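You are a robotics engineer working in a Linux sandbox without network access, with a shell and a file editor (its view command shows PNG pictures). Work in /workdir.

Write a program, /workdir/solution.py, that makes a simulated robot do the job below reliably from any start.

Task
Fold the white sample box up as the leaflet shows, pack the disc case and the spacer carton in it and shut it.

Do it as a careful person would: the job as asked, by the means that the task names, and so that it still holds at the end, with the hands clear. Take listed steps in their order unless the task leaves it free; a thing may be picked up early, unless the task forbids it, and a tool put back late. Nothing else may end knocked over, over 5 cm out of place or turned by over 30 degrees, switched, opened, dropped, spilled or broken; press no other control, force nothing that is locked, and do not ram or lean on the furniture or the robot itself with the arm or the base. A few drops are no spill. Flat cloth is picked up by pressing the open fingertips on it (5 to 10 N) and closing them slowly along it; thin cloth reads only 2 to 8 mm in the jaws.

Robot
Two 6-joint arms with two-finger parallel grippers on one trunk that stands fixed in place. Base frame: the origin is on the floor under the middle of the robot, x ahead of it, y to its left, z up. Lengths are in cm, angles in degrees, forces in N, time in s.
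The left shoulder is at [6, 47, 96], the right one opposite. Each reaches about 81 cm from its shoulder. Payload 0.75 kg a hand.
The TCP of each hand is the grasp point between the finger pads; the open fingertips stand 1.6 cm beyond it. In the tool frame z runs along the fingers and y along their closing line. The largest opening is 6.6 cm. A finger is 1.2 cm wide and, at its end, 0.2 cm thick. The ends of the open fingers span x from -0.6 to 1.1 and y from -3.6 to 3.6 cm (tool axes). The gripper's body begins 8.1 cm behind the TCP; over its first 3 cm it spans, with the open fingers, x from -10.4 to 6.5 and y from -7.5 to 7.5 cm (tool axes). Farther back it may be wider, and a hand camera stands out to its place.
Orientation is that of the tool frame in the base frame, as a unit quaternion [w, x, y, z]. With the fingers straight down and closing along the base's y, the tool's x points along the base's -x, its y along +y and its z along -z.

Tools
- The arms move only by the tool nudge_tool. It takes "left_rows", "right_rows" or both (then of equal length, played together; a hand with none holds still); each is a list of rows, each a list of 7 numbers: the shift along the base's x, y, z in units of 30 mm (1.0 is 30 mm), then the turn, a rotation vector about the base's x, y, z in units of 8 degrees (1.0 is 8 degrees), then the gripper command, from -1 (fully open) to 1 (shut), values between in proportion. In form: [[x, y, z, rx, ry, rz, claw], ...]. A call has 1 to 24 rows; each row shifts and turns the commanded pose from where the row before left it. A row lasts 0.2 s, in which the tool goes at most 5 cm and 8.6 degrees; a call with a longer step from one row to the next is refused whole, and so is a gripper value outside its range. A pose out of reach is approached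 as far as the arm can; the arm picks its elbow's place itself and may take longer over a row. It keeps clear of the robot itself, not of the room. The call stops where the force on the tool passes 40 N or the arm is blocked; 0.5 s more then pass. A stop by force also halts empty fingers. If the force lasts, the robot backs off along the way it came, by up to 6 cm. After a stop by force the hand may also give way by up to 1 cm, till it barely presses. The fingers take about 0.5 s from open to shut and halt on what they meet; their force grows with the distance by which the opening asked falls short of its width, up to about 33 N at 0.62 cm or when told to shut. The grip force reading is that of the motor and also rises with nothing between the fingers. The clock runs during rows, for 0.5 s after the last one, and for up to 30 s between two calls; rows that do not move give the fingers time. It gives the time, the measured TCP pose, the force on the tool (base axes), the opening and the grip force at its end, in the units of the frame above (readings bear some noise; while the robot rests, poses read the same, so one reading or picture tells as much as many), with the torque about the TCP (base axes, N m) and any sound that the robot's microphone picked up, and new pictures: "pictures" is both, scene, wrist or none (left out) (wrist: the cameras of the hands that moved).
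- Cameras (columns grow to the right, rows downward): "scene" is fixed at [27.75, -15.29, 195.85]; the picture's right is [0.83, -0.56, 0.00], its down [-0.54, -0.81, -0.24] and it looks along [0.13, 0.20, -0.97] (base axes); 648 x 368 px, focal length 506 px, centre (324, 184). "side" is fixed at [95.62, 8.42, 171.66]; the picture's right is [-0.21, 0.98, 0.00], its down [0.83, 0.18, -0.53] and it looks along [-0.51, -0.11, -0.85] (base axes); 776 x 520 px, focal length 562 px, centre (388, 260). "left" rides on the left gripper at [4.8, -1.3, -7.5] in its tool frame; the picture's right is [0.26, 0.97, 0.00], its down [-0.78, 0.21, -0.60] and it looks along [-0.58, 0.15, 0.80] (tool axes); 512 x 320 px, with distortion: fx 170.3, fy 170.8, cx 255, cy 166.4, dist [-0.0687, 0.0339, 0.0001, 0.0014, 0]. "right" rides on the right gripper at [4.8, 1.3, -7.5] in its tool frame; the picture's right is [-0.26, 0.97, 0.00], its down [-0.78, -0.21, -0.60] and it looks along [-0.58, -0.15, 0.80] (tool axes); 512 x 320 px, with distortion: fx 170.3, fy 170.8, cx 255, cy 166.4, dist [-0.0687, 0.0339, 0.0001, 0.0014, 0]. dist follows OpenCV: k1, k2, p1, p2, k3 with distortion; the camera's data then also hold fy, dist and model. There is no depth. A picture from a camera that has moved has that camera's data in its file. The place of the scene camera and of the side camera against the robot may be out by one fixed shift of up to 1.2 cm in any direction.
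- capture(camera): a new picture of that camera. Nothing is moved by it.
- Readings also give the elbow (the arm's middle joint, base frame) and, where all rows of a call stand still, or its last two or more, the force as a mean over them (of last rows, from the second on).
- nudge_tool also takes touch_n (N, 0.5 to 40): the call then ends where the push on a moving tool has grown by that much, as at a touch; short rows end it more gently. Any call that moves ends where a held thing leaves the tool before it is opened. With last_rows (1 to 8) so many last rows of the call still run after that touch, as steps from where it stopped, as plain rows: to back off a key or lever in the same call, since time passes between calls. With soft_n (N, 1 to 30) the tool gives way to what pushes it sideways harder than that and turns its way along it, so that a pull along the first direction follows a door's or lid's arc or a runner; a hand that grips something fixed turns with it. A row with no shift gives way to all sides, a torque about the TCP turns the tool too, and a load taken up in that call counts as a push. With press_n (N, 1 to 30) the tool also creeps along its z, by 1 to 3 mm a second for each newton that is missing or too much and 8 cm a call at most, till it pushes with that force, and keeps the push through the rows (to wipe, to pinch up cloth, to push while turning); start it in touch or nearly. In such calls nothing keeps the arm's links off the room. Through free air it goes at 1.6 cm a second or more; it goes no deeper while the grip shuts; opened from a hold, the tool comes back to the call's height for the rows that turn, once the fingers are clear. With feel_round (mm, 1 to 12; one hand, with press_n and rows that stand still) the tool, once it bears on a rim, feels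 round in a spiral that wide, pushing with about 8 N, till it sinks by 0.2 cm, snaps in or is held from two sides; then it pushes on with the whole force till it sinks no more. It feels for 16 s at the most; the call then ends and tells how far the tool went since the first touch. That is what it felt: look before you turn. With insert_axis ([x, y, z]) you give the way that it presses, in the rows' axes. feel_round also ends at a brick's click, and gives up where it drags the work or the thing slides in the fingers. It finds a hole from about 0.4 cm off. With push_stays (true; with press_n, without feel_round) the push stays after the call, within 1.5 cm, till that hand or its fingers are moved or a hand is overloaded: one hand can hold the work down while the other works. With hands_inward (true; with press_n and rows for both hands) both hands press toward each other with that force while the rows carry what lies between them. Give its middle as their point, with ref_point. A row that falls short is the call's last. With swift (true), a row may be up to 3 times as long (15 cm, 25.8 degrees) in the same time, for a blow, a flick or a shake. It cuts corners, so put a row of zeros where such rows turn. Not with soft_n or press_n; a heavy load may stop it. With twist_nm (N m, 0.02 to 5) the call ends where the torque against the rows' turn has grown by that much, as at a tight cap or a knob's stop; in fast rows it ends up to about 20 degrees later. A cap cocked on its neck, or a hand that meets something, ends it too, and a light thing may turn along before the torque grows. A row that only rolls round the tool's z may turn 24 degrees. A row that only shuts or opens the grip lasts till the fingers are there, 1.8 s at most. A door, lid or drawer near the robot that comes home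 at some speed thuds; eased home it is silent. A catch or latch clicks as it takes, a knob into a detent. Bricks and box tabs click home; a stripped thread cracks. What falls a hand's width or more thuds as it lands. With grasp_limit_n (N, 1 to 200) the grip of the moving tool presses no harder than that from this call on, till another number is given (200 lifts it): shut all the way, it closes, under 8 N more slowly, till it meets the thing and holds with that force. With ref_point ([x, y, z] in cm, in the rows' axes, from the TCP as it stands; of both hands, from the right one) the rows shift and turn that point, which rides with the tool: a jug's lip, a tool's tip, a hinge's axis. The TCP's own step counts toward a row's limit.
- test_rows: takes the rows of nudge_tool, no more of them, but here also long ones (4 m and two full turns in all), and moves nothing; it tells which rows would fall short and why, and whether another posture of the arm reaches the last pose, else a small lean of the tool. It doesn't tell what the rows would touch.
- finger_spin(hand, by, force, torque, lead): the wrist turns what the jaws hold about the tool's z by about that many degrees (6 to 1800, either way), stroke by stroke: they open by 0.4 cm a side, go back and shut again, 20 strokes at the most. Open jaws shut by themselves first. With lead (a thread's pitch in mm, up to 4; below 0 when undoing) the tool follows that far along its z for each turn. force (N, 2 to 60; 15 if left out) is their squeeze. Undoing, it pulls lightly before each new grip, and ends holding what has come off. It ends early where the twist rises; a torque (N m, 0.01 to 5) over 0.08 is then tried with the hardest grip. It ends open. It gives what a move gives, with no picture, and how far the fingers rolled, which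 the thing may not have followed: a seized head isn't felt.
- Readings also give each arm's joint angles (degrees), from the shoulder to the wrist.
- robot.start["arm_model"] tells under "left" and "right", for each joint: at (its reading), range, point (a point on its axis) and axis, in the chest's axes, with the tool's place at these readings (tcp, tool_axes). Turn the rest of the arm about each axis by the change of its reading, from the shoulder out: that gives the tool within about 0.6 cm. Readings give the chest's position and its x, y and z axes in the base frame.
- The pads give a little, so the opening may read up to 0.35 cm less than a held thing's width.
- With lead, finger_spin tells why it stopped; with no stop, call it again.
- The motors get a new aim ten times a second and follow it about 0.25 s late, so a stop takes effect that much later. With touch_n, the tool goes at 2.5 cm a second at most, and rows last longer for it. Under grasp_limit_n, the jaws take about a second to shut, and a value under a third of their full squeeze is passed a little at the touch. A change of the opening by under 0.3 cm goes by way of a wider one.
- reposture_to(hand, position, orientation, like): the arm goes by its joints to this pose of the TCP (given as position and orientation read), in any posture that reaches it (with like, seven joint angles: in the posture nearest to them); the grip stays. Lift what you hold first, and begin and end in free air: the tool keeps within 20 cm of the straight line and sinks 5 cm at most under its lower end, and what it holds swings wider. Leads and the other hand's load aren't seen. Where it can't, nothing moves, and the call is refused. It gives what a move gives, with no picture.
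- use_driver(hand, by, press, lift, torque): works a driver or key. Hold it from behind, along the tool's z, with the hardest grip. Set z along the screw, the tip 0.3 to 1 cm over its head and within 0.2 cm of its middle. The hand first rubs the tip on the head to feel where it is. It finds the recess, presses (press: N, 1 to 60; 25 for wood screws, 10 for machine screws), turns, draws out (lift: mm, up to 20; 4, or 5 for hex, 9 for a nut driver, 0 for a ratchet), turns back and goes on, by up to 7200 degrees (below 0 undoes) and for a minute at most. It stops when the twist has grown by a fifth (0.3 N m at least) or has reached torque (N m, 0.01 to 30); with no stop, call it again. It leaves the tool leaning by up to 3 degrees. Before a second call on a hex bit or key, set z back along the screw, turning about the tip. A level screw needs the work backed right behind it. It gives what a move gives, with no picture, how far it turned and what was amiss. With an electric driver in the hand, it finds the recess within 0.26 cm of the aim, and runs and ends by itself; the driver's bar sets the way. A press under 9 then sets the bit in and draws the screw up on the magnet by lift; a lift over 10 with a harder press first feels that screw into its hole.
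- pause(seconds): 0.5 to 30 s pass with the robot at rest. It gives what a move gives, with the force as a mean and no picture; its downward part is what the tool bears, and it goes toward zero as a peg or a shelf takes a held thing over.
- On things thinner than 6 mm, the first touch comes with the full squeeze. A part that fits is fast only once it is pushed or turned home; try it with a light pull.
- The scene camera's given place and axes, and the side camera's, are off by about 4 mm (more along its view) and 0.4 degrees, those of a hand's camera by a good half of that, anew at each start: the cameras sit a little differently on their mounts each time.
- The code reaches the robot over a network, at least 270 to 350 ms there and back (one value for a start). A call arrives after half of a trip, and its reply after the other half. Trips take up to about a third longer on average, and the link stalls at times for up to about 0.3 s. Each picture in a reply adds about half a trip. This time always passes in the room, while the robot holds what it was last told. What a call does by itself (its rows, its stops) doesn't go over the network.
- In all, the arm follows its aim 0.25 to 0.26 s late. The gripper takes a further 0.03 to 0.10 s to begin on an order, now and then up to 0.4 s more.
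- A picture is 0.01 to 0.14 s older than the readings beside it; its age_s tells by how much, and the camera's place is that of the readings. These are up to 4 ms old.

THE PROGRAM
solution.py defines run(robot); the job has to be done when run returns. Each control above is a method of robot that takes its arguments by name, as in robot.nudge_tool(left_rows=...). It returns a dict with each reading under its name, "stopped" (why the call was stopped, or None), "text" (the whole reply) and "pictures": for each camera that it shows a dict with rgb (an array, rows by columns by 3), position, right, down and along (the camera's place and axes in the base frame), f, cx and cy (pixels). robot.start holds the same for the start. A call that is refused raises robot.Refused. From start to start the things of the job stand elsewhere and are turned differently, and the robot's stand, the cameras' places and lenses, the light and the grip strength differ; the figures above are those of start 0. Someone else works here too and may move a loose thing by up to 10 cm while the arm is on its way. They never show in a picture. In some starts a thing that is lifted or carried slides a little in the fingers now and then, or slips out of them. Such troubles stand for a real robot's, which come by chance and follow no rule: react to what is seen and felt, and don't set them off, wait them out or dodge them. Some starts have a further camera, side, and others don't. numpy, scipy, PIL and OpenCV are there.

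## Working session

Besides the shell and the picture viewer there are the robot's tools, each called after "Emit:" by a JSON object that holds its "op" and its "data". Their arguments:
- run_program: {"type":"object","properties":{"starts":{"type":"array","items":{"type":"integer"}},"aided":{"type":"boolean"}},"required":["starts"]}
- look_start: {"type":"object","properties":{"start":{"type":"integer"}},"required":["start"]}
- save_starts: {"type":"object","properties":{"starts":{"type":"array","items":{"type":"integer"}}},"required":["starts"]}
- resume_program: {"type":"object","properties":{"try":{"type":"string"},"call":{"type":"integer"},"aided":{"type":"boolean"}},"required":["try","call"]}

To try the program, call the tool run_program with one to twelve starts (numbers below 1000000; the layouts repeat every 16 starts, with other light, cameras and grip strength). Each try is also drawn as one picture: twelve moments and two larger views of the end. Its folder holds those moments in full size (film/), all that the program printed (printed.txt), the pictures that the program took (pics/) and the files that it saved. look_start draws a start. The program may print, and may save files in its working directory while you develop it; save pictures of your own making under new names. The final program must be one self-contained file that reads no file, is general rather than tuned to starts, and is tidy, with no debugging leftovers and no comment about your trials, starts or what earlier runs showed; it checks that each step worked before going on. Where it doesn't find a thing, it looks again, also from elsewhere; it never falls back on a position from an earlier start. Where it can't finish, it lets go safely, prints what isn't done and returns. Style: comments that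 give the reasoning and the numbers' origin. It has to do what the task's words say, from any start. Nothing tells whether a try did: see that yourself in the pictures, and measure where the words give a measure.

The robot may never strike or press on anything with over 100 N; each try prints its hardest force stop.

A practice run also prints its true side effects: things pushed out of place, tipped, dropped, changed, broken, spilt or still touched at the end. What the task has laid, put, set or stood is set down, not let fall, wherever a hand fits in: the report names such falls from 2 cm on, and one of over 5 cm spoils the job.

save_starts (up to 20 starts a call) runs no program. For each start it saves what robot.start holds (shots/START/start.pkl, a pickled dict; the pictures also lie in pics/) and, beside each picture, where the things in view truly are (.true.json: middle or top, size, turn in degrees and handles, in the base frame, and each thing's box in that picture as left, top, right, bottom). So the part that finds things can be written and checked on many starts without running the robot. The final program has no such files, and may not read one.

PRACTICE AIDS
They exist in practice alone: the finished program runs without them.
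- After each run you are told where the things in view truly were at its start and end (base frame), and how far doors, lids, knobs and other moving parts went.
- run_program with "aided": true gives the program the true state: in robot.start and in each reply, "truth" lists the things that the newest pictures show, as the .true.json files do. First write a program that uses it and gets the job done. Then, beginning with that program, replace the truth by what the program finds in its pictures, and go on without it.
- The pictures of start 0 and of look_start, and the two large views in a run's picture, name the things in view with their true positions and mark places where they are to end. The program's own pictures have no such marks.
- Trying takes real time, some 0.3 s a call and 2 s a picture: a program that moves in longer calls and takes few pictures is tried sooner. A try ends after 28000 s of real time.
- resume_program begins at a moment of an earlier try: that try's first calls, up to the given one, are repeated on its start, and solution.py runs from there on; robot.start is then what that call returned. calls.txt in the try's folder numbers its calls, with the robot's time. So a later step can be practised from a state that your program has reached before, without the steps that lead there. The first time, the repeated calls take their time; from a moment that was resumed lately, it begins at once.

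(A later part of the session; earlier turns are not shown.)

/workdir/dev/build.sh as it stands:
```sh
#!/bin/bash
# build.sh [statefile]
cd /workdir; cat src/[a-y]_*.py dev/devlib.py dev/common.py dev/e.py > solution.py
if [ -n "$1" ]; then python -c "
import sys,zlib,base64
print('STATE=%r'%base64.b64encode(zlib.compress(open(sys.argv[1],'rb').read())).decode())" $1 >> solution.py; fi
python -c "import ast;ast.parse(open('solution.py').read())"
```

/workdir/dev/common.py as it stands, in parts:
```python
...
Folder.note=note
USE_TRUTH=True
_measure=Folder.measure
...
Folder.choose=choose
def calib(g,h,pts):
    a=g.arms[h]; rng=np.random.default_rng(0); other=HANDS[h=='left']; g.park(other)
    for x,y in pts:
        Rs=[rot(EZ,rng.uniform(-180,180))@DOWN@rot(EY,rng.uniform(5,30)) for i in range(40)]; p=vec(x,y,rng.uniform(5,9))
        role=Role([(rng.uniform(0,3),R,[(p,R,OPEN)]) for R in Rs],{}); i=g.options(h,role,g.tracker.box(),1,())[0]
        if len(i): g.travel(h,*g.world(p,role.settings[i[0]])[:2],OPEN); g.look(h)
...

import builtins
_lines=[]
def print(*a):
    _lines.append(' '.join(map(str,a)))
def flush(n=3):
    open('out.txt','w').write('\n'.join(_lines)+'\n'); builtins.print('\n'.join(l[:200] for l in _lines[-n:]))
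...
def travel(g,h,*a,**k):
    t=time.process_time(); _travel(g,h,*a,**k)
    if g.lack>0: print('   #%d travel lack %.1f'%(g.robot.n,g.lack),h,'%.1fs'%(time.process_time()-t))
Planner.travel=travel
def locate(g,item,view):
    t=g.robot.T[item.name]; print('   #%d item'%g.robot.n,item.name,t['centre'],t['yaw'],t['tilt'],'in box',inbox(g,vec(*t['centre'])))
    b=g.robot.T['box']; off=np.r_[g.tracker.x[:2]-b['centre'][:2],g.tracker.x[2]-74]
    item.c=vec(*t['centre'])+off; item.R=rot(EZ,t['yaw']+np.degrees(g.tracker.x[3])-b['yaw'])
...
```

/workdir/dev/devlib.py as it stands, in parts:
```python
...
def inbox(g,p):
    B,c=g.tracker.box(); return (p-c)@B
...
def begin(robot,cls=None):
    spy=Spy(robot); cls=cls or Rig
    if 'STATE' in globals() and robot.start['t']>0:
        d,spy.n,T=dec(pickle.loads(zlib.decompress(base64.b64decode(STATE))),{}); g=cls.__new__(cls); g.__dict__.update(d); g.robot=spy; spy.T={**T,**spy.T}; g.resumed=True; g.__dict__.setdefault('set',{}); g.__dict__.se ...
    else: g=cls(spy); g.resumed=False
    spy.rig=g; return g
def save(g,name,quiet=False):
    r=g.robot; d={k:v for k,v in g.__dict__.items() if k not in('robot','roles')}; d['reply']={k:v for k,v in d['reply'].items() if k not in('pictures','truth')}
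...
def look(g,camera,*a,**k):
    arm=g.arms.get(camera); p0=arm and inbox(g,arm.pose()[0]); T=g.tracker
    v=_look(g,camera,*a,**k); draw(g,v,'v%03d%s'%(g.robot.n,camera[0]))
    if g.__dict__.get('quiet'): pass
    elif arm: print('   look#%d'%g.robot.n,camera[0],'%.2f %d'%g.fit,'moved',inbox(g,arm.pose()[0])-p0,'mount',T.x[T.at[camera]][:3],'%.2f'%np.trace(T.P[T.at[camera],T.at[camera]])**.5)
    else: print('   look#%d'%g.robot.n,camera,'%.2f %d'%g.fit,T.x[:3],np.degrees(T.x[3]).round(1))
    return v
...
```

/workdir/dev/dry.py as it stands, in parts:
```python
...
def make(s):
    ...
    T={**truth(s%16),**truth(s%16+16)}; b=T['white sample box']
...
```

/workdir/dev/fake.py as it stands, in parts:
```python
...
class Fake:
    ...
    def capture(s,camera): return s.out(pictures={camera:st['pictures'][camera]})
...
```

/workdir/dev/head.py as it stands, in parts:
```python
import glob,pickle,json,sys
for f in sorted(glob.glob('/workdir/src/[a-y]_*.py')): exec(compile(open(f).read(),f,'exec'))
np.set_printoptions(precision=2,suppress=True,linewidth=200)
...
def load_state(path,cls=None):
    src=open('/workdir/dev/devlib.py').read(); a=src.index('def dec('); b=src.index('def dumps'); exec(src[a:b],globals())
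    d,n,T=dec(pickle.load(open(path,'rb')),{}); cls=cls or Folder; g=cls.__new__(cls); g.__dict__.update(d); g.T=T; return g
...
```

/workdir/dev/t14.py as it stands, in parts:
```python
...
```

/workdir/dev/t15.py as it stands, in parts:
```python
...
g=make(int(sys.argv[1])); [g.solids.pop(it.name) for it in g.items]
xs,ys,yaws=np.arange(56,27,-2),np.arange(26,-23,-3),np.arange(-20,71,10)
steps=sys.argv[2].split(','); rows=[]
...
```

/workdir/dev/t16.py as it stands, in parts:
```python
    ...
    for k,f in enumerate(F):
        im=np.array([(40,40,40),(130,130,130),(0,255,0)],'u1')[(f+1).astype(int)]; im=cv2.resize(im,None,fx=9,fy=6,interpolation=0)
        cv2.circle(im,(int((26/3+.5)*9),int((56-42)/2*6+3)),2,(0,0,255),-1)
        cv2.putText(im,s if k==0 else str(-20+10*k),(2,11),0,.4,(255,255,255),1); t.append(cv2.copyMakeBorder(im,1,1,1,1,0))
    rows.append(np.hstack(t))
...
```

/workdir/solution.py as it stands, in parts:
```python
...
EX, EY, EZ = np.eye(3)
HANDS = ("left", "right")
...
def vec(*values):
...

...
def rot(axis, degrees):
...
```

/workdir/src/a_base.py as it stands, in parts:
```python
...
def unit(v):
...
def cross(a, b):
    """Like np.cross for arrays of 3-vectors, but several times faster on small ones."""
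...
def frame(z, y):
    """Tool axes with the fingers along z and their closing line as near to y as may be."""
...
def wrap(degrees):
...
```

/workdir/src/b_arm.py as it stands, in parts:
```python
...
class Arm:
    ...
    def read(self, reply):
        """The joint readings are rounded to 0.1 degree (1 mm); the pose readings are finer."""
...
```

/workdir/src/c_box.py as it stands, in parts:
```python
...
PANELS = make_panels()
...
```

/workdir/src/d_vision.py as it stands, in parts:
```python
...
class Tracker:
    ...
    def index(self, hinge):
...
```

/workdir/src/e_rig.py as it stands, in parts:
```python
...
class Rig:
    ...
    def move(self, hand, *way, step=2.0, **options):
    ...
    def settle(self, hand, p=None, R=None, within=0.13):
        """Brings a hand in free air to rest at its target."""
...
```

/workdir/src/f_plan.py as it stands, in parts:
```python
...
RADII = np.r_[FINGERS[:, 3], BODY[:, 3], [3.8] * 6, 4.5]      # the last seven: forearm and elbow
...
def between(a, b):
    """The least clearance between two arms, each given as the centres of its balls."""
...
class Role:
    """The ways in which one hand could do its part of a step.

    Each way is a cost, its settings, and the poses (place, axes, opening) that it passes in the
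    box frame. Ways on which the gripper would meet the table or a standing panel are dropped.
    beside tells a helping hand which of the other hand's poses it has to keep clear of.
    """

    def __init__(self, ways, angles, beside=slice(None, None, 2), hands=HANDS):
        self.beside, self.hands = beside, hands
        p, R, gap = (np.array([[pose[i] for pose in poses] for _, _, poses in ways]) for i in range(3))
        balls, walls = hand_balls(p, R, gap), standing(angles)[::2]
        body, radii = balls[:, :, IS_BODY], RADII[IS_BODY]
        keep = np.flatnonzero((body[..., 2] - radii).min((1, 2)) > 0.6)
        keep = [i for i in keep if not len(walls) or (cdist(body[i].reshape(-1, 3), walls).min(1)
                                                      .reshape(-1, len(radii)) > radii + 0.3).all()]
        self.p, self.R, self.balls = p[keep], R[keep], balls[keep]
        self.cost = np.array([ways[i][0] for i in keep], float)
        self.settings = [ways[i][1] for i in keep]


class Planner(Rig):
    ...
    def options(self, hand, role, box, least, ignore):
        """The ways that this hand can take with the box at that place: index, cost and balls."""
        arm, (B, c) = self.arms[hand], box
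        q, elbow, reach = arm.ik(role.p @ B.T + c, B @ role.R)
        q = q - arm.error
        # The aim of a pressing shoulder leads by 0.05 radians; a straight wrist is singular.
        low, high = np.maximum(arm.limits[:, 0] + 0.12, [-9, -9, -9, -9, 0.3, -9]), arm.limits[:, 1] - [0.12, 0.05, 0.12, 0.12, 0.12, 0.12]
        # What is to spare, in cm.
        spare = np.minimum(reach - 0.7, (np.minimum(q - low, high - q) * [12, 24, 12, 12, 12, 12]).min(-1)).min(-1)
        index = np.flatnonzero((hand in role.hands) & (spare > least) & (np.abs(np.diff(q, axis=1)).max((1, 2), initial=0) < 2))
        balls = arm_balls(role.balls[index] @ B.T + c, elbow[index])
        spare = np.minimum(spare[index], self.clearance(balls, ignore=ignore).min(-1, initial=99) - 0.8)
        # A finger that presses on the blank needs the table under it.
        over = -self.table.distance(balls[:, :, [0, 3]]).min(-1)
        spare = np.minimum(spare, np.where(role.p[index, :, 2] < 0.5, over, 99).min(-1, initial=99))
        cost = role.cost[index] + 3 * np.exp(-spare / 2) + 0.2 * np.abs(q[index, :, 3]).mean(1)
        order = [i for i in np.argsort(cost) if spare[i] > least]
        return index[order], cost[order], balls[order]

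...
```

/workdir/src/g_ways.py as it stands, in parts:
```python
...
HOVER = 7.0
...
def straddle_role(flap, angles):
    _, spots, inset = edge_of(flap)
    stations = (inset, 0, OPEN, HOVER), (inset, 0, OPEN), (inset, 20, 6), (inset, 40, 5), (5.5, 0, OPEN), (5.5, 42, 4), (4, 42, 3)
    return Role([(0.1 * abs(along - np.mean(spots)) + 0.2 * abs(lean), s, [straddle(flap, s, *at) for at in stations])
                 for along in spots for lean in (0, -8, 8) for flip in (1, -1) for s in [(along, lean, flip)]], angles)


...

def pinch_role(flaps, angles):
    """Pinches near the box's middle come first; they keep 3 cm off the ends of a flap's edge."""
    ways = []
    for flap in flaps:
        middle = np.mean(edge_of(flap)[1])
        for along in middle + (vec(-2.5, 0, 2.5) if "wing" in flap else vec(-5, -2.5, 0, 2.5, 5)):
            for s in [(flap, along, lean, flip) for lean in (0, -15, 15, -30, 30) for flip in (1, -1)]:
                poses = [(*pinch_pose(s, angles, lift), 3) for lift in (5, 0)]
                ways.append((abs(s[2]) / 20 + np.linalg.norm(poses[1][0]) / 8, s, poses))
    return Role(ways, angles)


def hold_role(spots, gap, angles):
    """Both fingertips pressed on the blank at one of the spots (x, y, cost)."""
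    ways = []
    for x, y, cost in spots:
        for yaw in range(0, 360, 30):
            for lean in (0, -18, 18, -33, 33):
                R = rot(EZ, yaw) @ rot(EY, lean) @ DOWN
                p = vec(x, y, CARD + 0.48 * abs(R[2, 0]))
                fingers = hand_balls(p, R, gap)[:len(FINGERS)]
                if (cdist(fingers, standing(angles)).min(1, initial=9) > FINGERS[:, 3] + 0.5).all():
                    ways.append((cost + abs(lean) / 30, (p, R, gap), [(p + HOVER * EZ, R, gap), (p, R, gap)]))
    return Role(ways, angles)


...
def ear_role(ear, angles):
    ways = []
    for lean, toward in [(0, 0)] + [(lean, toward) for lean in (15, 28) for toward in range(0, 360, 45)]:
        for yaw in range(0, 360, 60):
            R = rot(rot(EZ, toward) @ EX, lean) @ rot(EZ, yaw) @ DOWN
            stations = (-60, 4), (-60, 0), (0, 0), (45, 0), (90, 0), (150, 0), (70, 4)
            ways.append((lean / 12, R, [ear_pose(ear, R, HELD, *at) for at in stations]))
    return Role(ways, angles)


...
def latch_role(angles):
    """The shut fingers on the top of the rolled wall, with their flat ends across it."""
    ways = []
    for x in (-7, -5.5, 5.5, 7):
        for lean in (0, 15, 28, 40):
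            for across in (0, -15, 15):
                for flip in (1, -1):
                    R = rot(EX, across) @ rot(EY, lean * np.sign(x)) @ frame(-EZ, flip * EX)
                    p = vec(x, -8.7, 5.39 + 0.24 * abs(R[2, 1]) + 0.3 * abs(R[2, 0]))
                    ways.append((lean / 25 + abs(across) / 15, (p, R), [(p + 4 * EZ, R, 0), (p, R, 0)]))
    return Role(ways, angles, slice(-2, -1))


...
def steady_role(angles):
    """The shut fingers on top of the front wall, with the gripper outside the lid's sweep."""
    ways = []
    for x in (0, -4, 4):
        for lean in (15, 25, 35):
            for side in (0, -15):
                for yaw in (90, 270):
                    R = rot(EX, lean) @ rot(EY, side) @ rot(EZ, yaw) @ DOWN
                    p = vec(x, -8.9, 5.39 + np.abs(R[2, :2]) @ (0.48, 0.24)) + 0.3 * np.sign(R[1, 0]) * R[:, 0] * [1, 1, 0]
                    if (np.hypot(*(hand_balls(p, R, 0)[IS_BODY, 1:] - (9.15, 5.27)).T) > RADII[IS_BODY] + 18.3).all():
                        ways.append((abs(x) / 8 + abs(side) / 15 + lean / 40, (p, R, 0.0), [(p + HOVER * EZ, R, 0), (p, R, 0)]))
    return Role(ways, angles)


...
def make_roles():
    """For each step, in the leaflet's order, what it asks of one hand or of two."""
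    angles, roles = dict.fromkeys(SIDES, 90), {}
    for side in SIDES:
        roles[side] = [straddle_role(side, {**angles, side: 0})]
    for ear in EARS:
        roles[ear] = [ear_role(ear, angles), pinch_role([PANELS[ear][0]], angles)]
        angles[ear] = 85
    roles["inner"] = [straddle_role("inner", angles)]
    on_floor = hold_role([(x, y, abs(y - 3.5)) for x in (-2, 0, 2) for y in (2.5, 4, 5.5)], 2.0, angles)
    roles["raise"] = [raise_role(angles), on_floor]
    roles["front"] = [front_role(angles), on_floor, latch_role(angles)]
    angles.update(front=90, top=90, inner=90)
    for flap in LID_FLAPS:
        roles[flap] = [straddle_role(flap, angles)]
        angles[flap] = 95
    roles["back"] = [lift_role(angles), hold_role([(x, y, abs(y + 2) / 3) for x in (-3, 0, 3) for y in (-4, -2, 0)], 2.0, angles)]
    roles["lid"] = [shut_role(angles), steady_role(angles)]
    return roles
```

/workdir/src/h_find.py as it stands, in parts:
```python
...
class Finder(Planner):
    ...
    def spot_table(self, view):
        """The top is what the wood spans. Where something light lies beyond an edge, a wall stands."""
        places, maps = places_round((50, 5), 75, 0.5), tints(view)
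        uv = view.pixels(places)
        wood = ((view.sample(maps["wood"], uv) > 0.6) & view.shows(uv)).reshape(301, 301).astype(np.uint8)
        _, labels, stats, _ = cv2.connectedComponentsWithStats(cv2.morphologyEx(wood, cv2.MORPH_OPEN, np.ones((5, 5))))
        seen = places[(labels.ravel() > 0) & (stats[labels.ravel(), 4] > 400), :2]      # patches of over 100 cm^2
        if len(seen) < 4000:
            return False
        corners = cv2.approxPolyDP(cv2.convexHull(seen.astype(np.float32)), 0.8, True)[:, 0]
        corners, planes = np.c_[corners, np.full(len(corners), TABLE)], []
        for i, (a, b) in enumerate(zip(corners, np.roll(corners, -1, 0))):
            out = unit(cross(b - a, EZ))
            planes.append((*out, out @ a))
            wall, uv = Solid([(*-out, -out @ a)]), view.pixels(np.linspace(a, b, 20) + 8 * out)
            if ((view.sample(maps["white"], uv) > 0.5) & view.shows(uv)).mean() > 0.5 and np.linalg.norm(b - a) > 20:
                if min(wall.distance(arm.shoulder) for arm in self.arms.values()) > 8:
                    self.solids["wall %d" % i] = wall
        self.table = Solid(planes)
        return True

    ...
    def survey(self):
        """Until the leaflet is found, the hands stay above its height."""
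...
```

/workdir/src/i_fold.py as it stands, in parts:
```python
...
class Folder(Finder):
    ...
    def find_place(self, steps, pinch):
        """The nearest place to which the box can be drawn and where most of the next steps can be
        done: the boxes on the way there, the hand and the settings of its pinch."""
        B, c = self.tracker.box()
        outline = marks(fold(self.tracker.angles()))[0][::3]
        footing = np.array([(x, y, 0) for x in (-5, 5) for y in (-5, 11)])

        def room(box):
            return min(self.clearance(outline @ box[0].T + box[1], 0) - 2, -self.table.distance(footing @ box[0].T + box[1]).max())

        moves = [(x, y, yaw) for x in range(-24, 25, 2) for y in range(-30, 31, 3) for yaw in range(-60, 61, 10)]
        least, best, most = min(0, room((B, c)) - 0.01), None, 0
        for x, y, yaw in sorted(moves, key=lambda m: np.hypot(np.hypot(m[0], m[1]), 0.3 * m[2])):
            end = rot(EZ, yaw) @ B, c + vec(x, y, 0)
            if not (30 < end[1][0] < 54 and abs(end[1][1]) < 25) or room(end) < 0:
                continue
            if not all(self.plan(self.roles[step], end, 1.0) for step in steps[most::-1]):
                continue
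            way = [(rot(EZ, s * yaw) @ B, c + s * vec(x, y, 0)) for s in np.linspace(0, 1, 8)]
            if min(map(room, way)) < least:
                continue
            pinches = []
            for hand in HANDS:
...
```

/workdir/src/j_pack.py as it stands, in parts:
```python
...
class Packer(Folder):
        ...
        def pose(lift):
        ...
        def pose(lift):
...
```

View /workdir/dev/a.png

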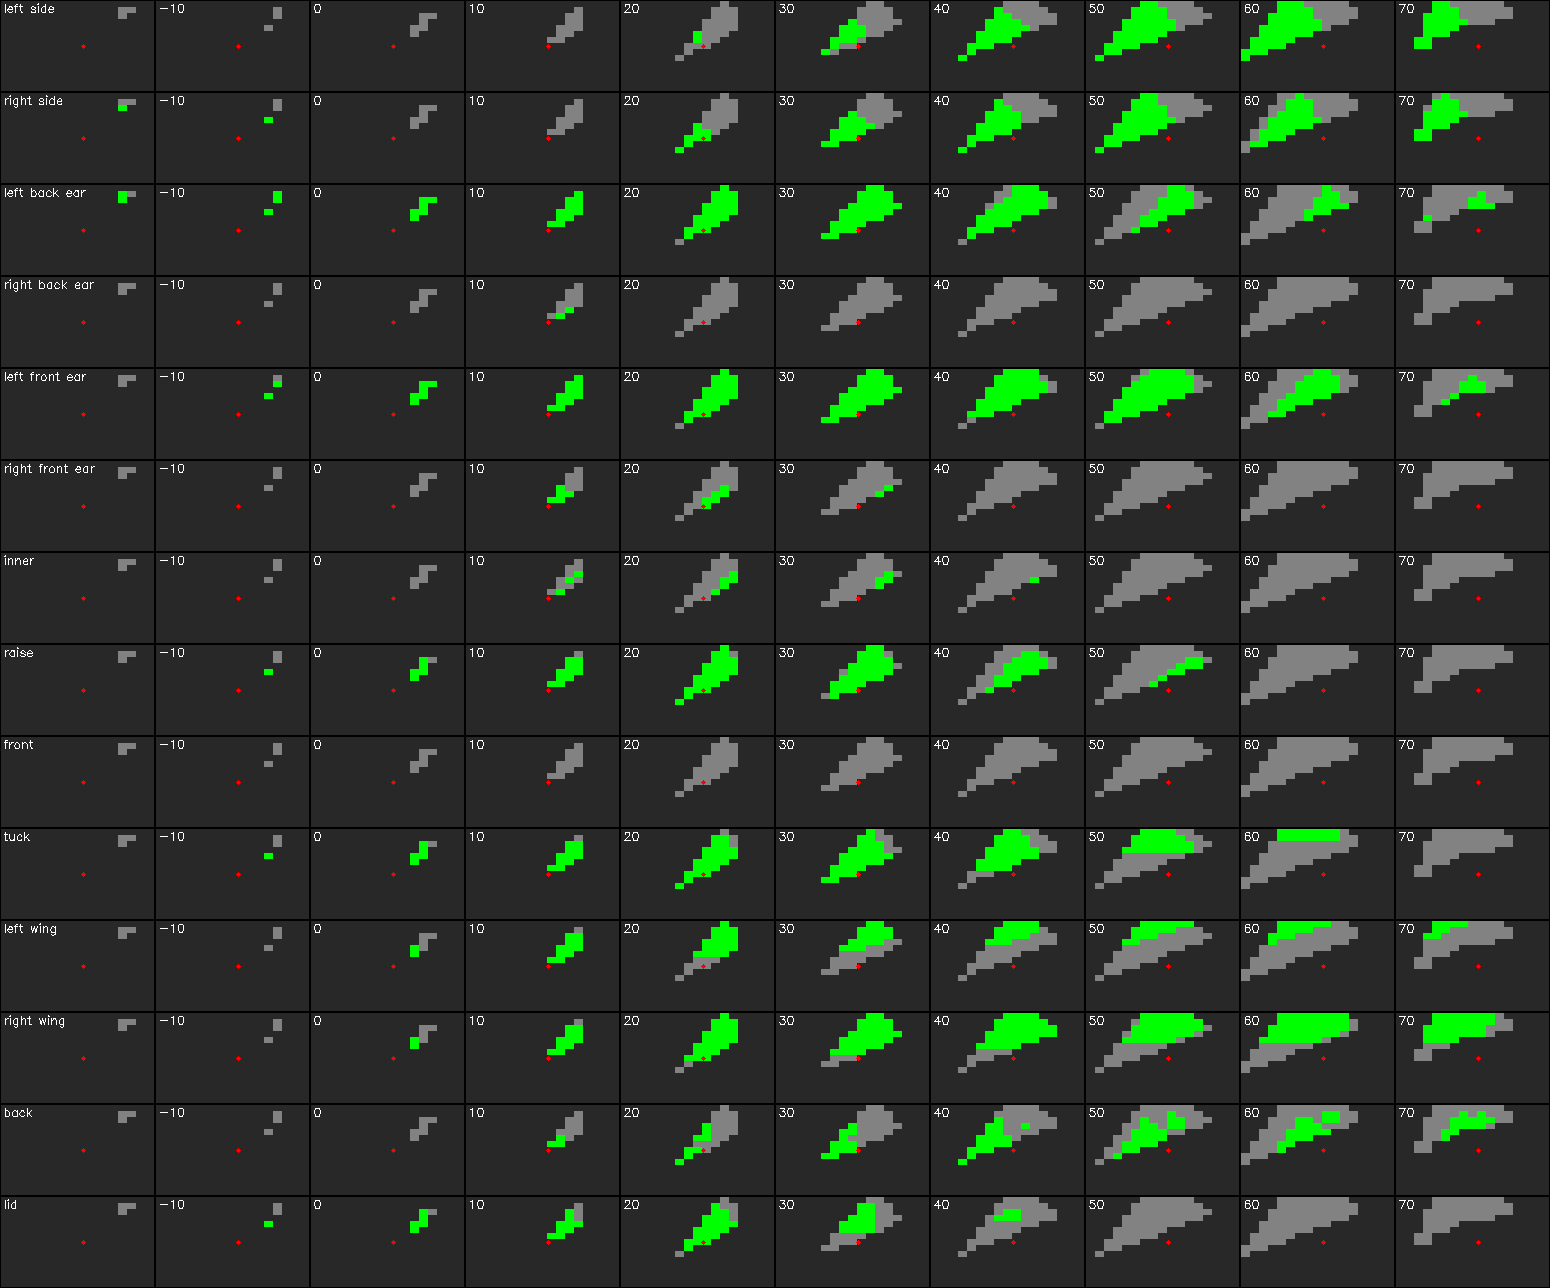

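```bash
cd /workdir; python dev/t14.py 0 'front,inner,right back ear,right front ear' 40 2 20 | cut -c1-170; python dev/t14.py 0 'front,inner' 35 8 35 | cut -c1-170
sed -i 's/np.arange(-20,71,10)/np.arange(-90,270,20)/; s/np.arange(56,27,-2),np.arange(26,-23,-3)/np.arange(60,23,-2),np.arange(32,-29,-3)/' dev/t15.py
(python dev/t15.py 0 'left back ear,right back ear,left front ear,right front ear,inner' /tmp/f1.pkl & python dev/t15.py 0 'raise,front,tuck,left wing,right wing,back,lid' /tmp/f2.pkl; wait)
sed -i 's/fx=9,fy=6/fx=5,fy=4/; s/(int((26\/3+.5)\*9),int((56-42)\/2\*6+3))/(int((32\/3+.5)*5),int((60-42)\/2*4+2))/; s/str(-20+10\*k)/str(-90+20*k)/' dev/t16.py; python dev/t16.py
```

```text
front 10
   left (0, -20, -1) {'reach': -18.7, 'j1': -3.7, 'j2': 0.5, 'j4': -0.1, 'platform': -2.3}
   left (0, -20, 1) {'reach': -18.9, 'j1': -3.6, 'j2': 0.5, 'j4': -0.1, 'platform': -2.2}
   right (0, 0, 1) {'jump': 1.5}
   right (0, -10, 1) {'jump': 1.3}
front 411
   left  {}
   left  {}
   right  {}
   right  {}
front 96
   left  {'j1': 1.1}
   left  {'j1': 1.0}
   right  {}
   right  {}
inner 6
   left (0, 8, 1) {'reach': -13.5, 'j1': -3.4, 'j2': 0.5, 'j4': -1.0, 'platform': -1.6, 'jump': 0.7}
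   left (0, 8, -1) {'reach': -13.6, 'j1': -3.4, 'j2': 0.5, 'j4': -0.9, 'platform': -1.5, 'jump': 0.7}
   right (0, 8, 1) {'reach': 0.3, 'j1': -2.0, 'platform': 1.1, 'jump': 1.2}
   right (0, 8, -1) {'reach': -0.3, 'j1': -2.7, 'platform': -0.0, 'jump': 1.1}
right back ear 102
   left  {}
   left  {}
   right  {'reach': -6.5, 'j1': -3.3, 'j2': 0.5, 'platform': -1.3, 'jump': 1.5}
   right  {'reach': -6.6, 'j1': -3.2, 'j2': 0.5, 'platform': -1.2, 'jump': 1.5}
right back ear 50
   left ('right side', np.float64(-5.0), 30, 1) {}
   left ('right side', np.float64(-2.5), 30, 1) {}
   right ('right side', np.float64(-5.0), -15, -1) {'reach': -2.9, 'j1': -2.9, 'j2': 0.5}
   right ('right side', np.float64(-5.0), -15, 1) {'reach': -3.2, 'j1': -2.9, 'j2': 0.5}
right front ear 102
   left  {'reach': -3.0, 'j1': -3.2, 'j2': 0.5, 'platform': 1.2, 'jump': 1.2}
   left  {'reach': -3.1, 'j1': -3.2, 'j2': 0.5, 'platform': 1.4, 'jump': 1.2}
   right  {'j1': 0.2, 'j5': 0.4}
   right  {'j1': 0.2}
right front ear 50
   left ('right side', np.float64(-5.0), 30, 1) {}
   left ('right side', np.float64(-2.5), 30, 1) {}
   right ('right side', np.float64(-5.0), -15, -1) {'reach': -2.9, 'j1': -2.9, 'j2': 0.5}
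   right ('right side', np.float64(-5.0), -15, 1) {'reach': -3.2, 'j1': -2.9, 'j2': 0.5}
front 10
   left (0, -20, -1) {'reach': -13.1, 'j1': -3.7, 'j2': 0.5, 'j4': -1.2, 'platform': -2.4, 'jump': 1.4}
   left (0, -20, 1) {'reach': -13.2, 'j1': -3.7, 'j2': 0.5, 'j4': -1.1, 'platform': -2.3, 'jump': 1.4}
   right (0, -10, 1) {'jump': 1.4}
   right (0, -20, 1) {'jump': 1.2}
front 411
   left  {}
   left  {}
   right  {}
   right  {}
front 96
   left  {}
   left  {}
   right  {}
   right  {}
inner 6
   left (0, 8, -1) {'reach': -6.9, 'j1': -3.3, 'j2': 0.5, 'j4': -1.8, 'j5': -1.9, 'platform': -1.4, 'jump': 0.5}
   left (0, 8, 1) {'reach': -6.9, 'j1': -3.3, 'j2': 0.5, 'j4': -1.7, 'platform': -1.5, 'jump': 0.5}
   right (0, 0, 1) {'reach': -3.8, 'j1': -4.2, 'j2': 0.5, 'j5': -0.2, 'platform': -3.6, 'jump': 1.3}
   right (0, 8, -1) {'reach': -2.2, 'j1': -4.2, 'j2': 0.5, 'platform': -3.7, 'jump': 1.2}
```

View /workdir/dev/a.png

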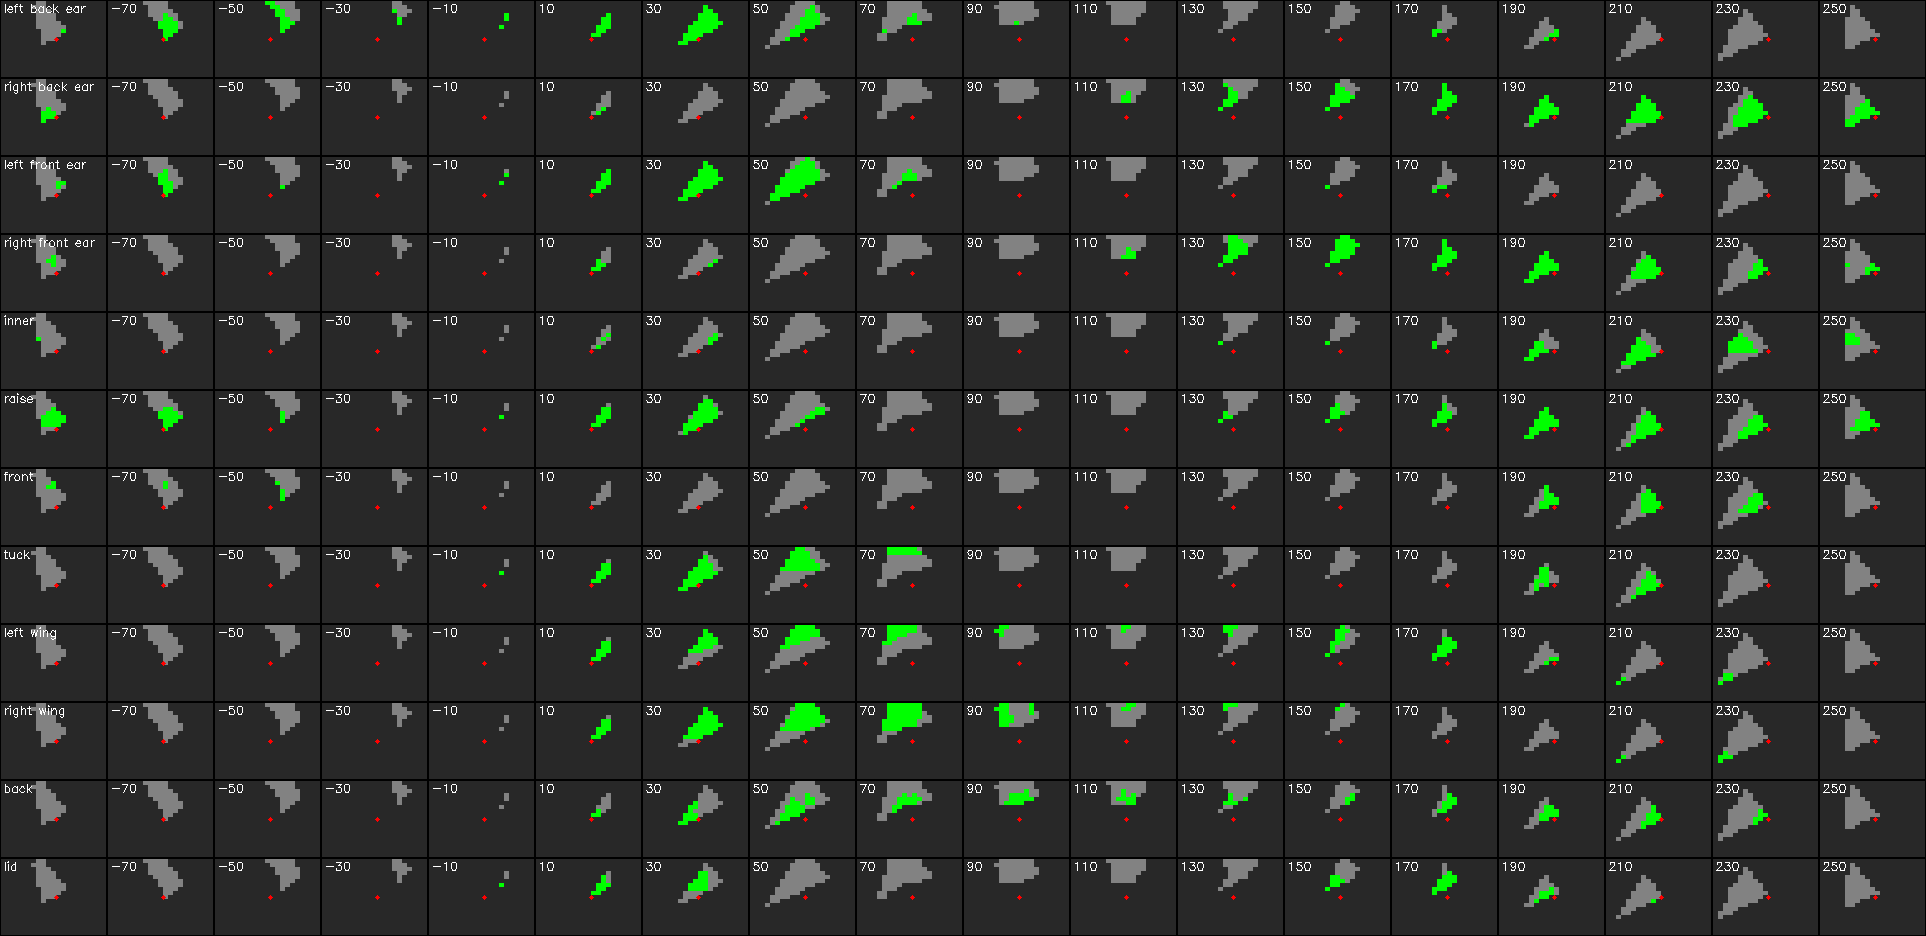

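```bash
cd /workdir; cat > dev/t17.py <<'E'
import sys; __name__='x'; exec(open('/workdir/dev/dry.py').read())
g=make(0); [g.solids.pop(it.name) for it in g.items]
roles=g.roles['front']
for x,y,yaw in ((42,0,0),(42,0,10),(40,2,20),(38,4,30),(35,8,35),(35,8,45),(44,-3,25)):
    box=rot(EZ,yaw),vec(x,y,74); i,c,b=g.options('right',roles[0],box,0,()); print(x,y,yaw,len(i))
    for role in roles[1:]:
        i2,c2,b2=g.options('left',role,box,0,())
        if len(i) and len(i2):
            A=np.array([between(bb[None,role.beside],b2[:,-1:]).min(1) for bb in b]); k,l=np.unravel_index(A.argmax(),A.shape)
            D=np.linalg.norm(b[k,role.beside][:,:,None]-b2[l,-1],axis=-1)-RADII[:,None]-RADII; w=np.unravel_index(D.argmin(),D.shape)
            s=role.settings[i2[l]]; print('   ',len(i2),'apart %.1f'%A.max(),'rank',k,l,roles[0].settings[i[k]],s[0],-s[1][:,2],s[1][:,0],'balls',w[1:])
E
python dev/t17.py | sed 's/np.int64//g'
```

```text
42 0 0 4
    269 apart 7.2 rank 2 119 (0, -10, 1) [2.   4.   0.56] [0.27 0.47 0.84] [-0.42 -0.73  0.54] balls ((6), (11))
    12 apart 4.3 rank 3 9 (0, 20, 1) [-7.   -8.7   5.58] [-0.47  0.23  0.85] [ 0.    0.97 -0.26] balls ((11), (2))
42 0 10 4
    266 apart 7.9 rank 3 97 (0, -20, 1) [2.   4.   0.56] [0.27 0.47 0.84] [-0.42 -0.73  0.54] balls ((6), (11))
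    5 apart 2.5 rank 2 4 (0, 10, 1) [-7.   -8.7   5.58] [-0.47  0.23  0.85] [ 0.    0.97 -0.26] balls ((11), (2))
40 2 20 4
    319 apart 7.9 rank 3 127 (0, -20, 1) [2.   4.   0.56] [0.27 0.47 0.84] [-0.42 -0.73  0.54] balls ((6), (11))
    8 apart 2.5 rank 2 6 (0, 10, 1) [-7.   -8.7   5.58] [-0.47  0.23  0.85] [ 0.   -0.97  0.26] balls ((11), (5))
38 4 30 3
    324 apart 7.9 rank 2 200 (0, -20, 1) [2.   4.   0.56] [0.27 0.47 0.84] [-0.42 -0.73  0.54] balls ((6), (11))
    16 apart 0.8 rank 0 7 (0, 0, 1) [-7.   -8.7   5.58] [-0.47  0.23  0.85] [ 0.   -0.97  0.26] balls ((11), (5))
35 8 35 3
    300 apart 7.9 rank 2 196 (0, -20, 1) [2.   4.   0.56] [0.27 0.47 0.84] [-0.42 -0.73  0.54] balls ((6), (11))
    37 apart 2.3 rank 2 28 (0, -20, 1) [ 7.   -8.7   5.62] [0.64 0.2  0.74] [ 0.   -0.97  0.26] balls ((9), (6))
35 8 45 2
    257 apart 7.2 rank 1 210 (0, -20, 1) [-2.    5.5   0.56] [0.47 0.27 0.84] [-0.73 -0.42  0.54] balls ((6), (11))
    43 apart 2.3 rank 1 26 (0, -20, 1) [ 7.   -8.7   5.62] [0.64 0.2  0.74] [ 0.   -0.97  0.26] balls ((9), (6))
44 -3 25 4
    201 apart 7.9 rank 2 29 (0, -20, 1) [2.   4.   0.56] [0.27 0.47 0.84] [-0.42 -0.73  0.54] balls ((6), (11))
```

```bash
cd /workdir; python - <<'E'
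def sub(p,*pairs):
    p='/workdir/src/'+p; s=open(p).read()
    for a,b in pairs:
        assert s.count(a)==1,(a,s.count(a)); s=s.replace(a,b)
    open(p,'w').write(s)
sub('f_plan.py',
('''    beside tells a helping hand which of the other hand's poses it has to keep clear of.
''','''    beside tells a helping hand which of the other hand's poses it has to keep clear of. A hand
    that presses down, on the flat blank or at its last pose, needs the table under its fingers.
'''),
('beside=slice(None, None, 2), hands=HANDS):','beside=slice(None, None, 2), hands=HANDS, presses=False):'),
('''        self.cost = np.array(''','''        self.pressed = self.p[..., 2] < 0.5
        self.pressed[:, -1] |= presses
        self.cost = np.array('''),
('''        # A finger that presses on the blank needs the table under it.
''',''),
('np.where(role.p[index, :, 2] < 0.5, over, 99)','np.where(role.pressed[index], over, 99)'))
sub('g_ways.py',
('''Role([(0.1 * abs(along - np.mean(spots)) + 0.2 * abs(lean), s''','''Role([(0.1 * abs(along - np.mean(spots)) + 0.025 * lean ** 2, s'''),
('for lean in (0, -8, 8) for flip','for lean in (0, -8, 8, -15, 15) for flip'),
('def pinch_role(flaps, angles):','def pinch_role(flaps, angles, presses=False):'),
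('for lean in (0, -15, 15, -30, 30) for flip','for lean in (0, -15, 15, -30, 30, -42, 42) for flip'),
('''s, poses))
    return Role(ways, angles)''','''s, poses))
    return Role(ways, angles, presses=presses)'''),
('''(p, R, gap)]))
    return Role(ways, angles)''','''(p, R, gap)]))
    return Role(ways, angles, presses=True)'''),
('return Role(ways, angles, slice(-2, -1))','return Role(ways, angles, slice(-2, -1), presses=True)'),
('''[(p + HOVER * EZ, R, 0), (p, R, 0)]))
    return Role(ways, angles)''','''[(p + HOVER * EZ, R, 0), (p, R, 0)]))
    return Role(ways, angles, presses=True)'''),
('pinch_role([PANELS[ear][0]], angles)]','pinch_role([PANELS[ear][0]], angles, True)]'),
('for lean, toward in [(0, 0)] + [(lean, toward) for lean in (15, 28)','for lean, toward in [(0, 0)] + [(lean, toward) for lean in (15, 28, 38)'))
sub('h_find.py',('''            planes.append((*out, out @ a))
''','''            if out[0] > -0.95 or a[0] > 23:     # else it only passes out of sight, under the platform
                planes.append((*out, out @ a))
'''))
sub('i_fold.py',('for x in (-5, 5) for y in (-5, 11)]','for x in (-4, 4) for y in (0, 12)]'),('30 < end[1][0] < 54','26 < end[1][0] < 56'),
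('for y in range(-30, 31, 3) for yaw in range(-60, 61, 10)]','for y in range(-30, 31, 2) for yaw in range(-63, 64, 7)]'))
E
(timeout 560 python dev/dry.py noitems $(seq 0 7) > /tmp/a.txt 2>&1 & timeout 560 python dev/dry.py noitems $(seq 8 15) > /tmp/b.txt 2>&1; wait); cat /tmp/a.txt /tmp/b.txt
```

```text
0 leaf 1.9 [52. 46.] walls 1: [left side: l 40,9,36 n2] [right back ear: r 44,-1,8 n3] FAIL front 13s [[0, 3], [1, 0]]
1 leaf 2.0 [56. 32.] walls 1: [left back ear: r 41,-6,23 n6] [front: r 35,6,37 n1] [tuck: r 49,-4,37 n4] 12s [[0, 5], [0, 0]]
2 leaf 1.9 [63. 36.] walls 2: [left back ear: l 40,-1,17 n6] [front: r 40,1,17 n2] [left wing: r 44,-1,10 n4] 14s [[0, 4], [0, 7]]
3 leaf 1.6 [44. 52.] walls 2: [left back ear: l 41,-2,16 n6] [front: r 43,-0,9 n6] 7s [[0, 0], [0, 0]]
4 leaf 2.0 [48. 40.] walls 3: [left back ear: r 40,-4,23 n6] [front: r 38,6,44 n1] [tuck: r 50,-0,51 n4] [lid: r 50,-0,37 n1] 11s [[0, 0], [0, 7]]
5 leaf 2.0 [68. -4.] walls 2: [left side: r 40,-3,6 n9] [left wing: r 42,-3,6 n4] 6s [[0, 8], [0, 2]]
6 leaf 2.0 [59. 28.] walls 0: [left side: l 39,10,44 n2] [right back ear: r 41,-6,23 n5] [front: r 35,6,37 n1] [tuck: r 51,-0,51 n4] [lid: r 51,-0,37 n1] 15s [[0, 8], [0, 0]]
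7 leaf 2.0 [50. 48.] walls 1: [left back ear: l 40,0,10 n6] [left wing: r 44,-2,10 n4] 7s [[0, 0], [2, 0]]
8 leaf 2.0 [80.  1.] walls 1: FAIL right side 0s [[0, 6], [0, 8]]
9 leaf 1.9 [80.  1.] walls 2: [inner: l 42,-2,0 n8] 1s [[0, 6], [0, 8]]
10 leaf 2.0 [57. 42.] walls 2: [left back ear: l 40,0,15 n6] [front: r 38,6,43 n1] [tuck: l 48,6,36 n5] 18s [[0, 8], [0, 0]]
11 leaf 2.0 [80. -4.] walls 3: [inner: l 43,-3,-7 n8] 1s [[0, 8], [0, 8]]
12 leaf 2.0 [70.  7.] walls 3: [left side: r 42,-3,-5 n13] 5s [[0, 5], [0, 8]]
13 leaf 2.0 [76. -6.] walls 1: [right side: l 41,-3,-4 n13] 2s [[0, 8], [0, 8]]
14 leaf 2.0 [72. -6.] walls 4: [right back ear: r 41,-2,-1 n11] 3s [[0, 0], [0, 8]]
15 leaf 1.9 [55. 39.] walls 2: [left back ear: r 40,-0,17 n6] [front: r 40,2,17 n2] [left wing: r 48,4,38 n3] 16s [[0, 8], [0, 5]]
```

```bash
cd /workdir; python - <<'E'
p='/workdir/dev/common.py'; s=open(p).read()
a=s.index('def calib('); b=s.index('import builtins')
s=s[:a]+'''def report(g):
    T=g.robot.T
    if 'box' not in T: return
    print('box',g.tracker.x[:2]-T['box']['centre'][:2],'%.2f'%g.tracker.x[2],'%.1f'%wrap(np.degrees(g.tracker.x[3])-T['box']['yaw']),'leaflet %.1f'%g.leaflet_score,*([g.leaflet[0][:2]-T['leaflet']['centre'][:2],'%.0f'%wrap(g.leaflet[1]-T['leaflet']['yaw'])] if 'leaflet' in T else []),
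      *[(it.c-T[it.name]['centre']) for it in g.items if it.name in T],list(g.solids)[2:],*[np.degrees(a.error) for a in g.arms.values()])
def setup(robot,cls):
    g=begin(robot,cls); g.quiet=0
    if not g.resumed: g.survey(); report(g); save(g,'cal')
    return g

'''+s[b:]
a=s.index('def locate(')
s=s[:a]
s=s.replace('USE_TRUTH=True','USE_TRUTH=False')
open(p,'w').write(s)
p='/workdir/dev/devlib.py'; s=open(p).read()
s=s.replace("""print('   look#%d'%g.robot.n,camera[0],'%.2f %d'%g.fit,'moved',inbox(g,arm.pose()[0])-p0,'mount',T.x[T.at[camera]][:3],'%.2f'%np.trace(T.P[T.at[camera],T.at[camera]])**.5)""","""print('   look#%d'%g.robot.n,camera[0],'%.2f %d'%g.fit,'moved',inbox(g,arm.pose()[0])-p0)""")
open(p,'w').write(s)
E
cat > dev/e.py <<'E'
def run(robot):
    g=None
    try:
        g=setup(robot,Packer)
        for what,press in (('box',4),('box',9),('spacer carton',4),('spacer carton',9)):
            T=g.robot.T[what]; h='right'; a=g.arms[h]
            top=vec(*T['centre'][:2],g.tracker.x[2]+T['size'][2]); d=unit((top-a.shoulder)*[1,1,0]); R=rot(cross(d,EZ),25)@frame(-EZ,-cross(d,EZ)*-1)
            if R[2,0]>0: R=R@rot(EZ,180)
            p=top+0.2*EZ; gap=6 if what=='box' else 3
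            g.travel(h,p+4*EZ,R,gap); g.settle(h); g.move(h,(p+0.7*EZ,)); g.move(h,(p,),(None,None,None,-press*EZ),step=0.4)
            c0=vec(*g.robot.capture(camera='scene') and g.robot.T[what]['centre']); p0=a.pose()[0]; f0=a.force
            g.move(h,(p-3*d,None,None,-press*EZ-0.4*press*d),step=0.5); g.robot.capture(camera='scene')
            print(what,press,'hand',a.pose()[0]-p0,'thing',vec(*g.robot.T[what]['centre'])-c0,'F',f0,a.force)
            g.move(h,(None,None,None,0*EZ),(p-3*d+5*EZ,))
    except Failed as e: print('FAILED',e)
    finally: flush(6)
E
dev/build.sh
```

```text
(no output)
```

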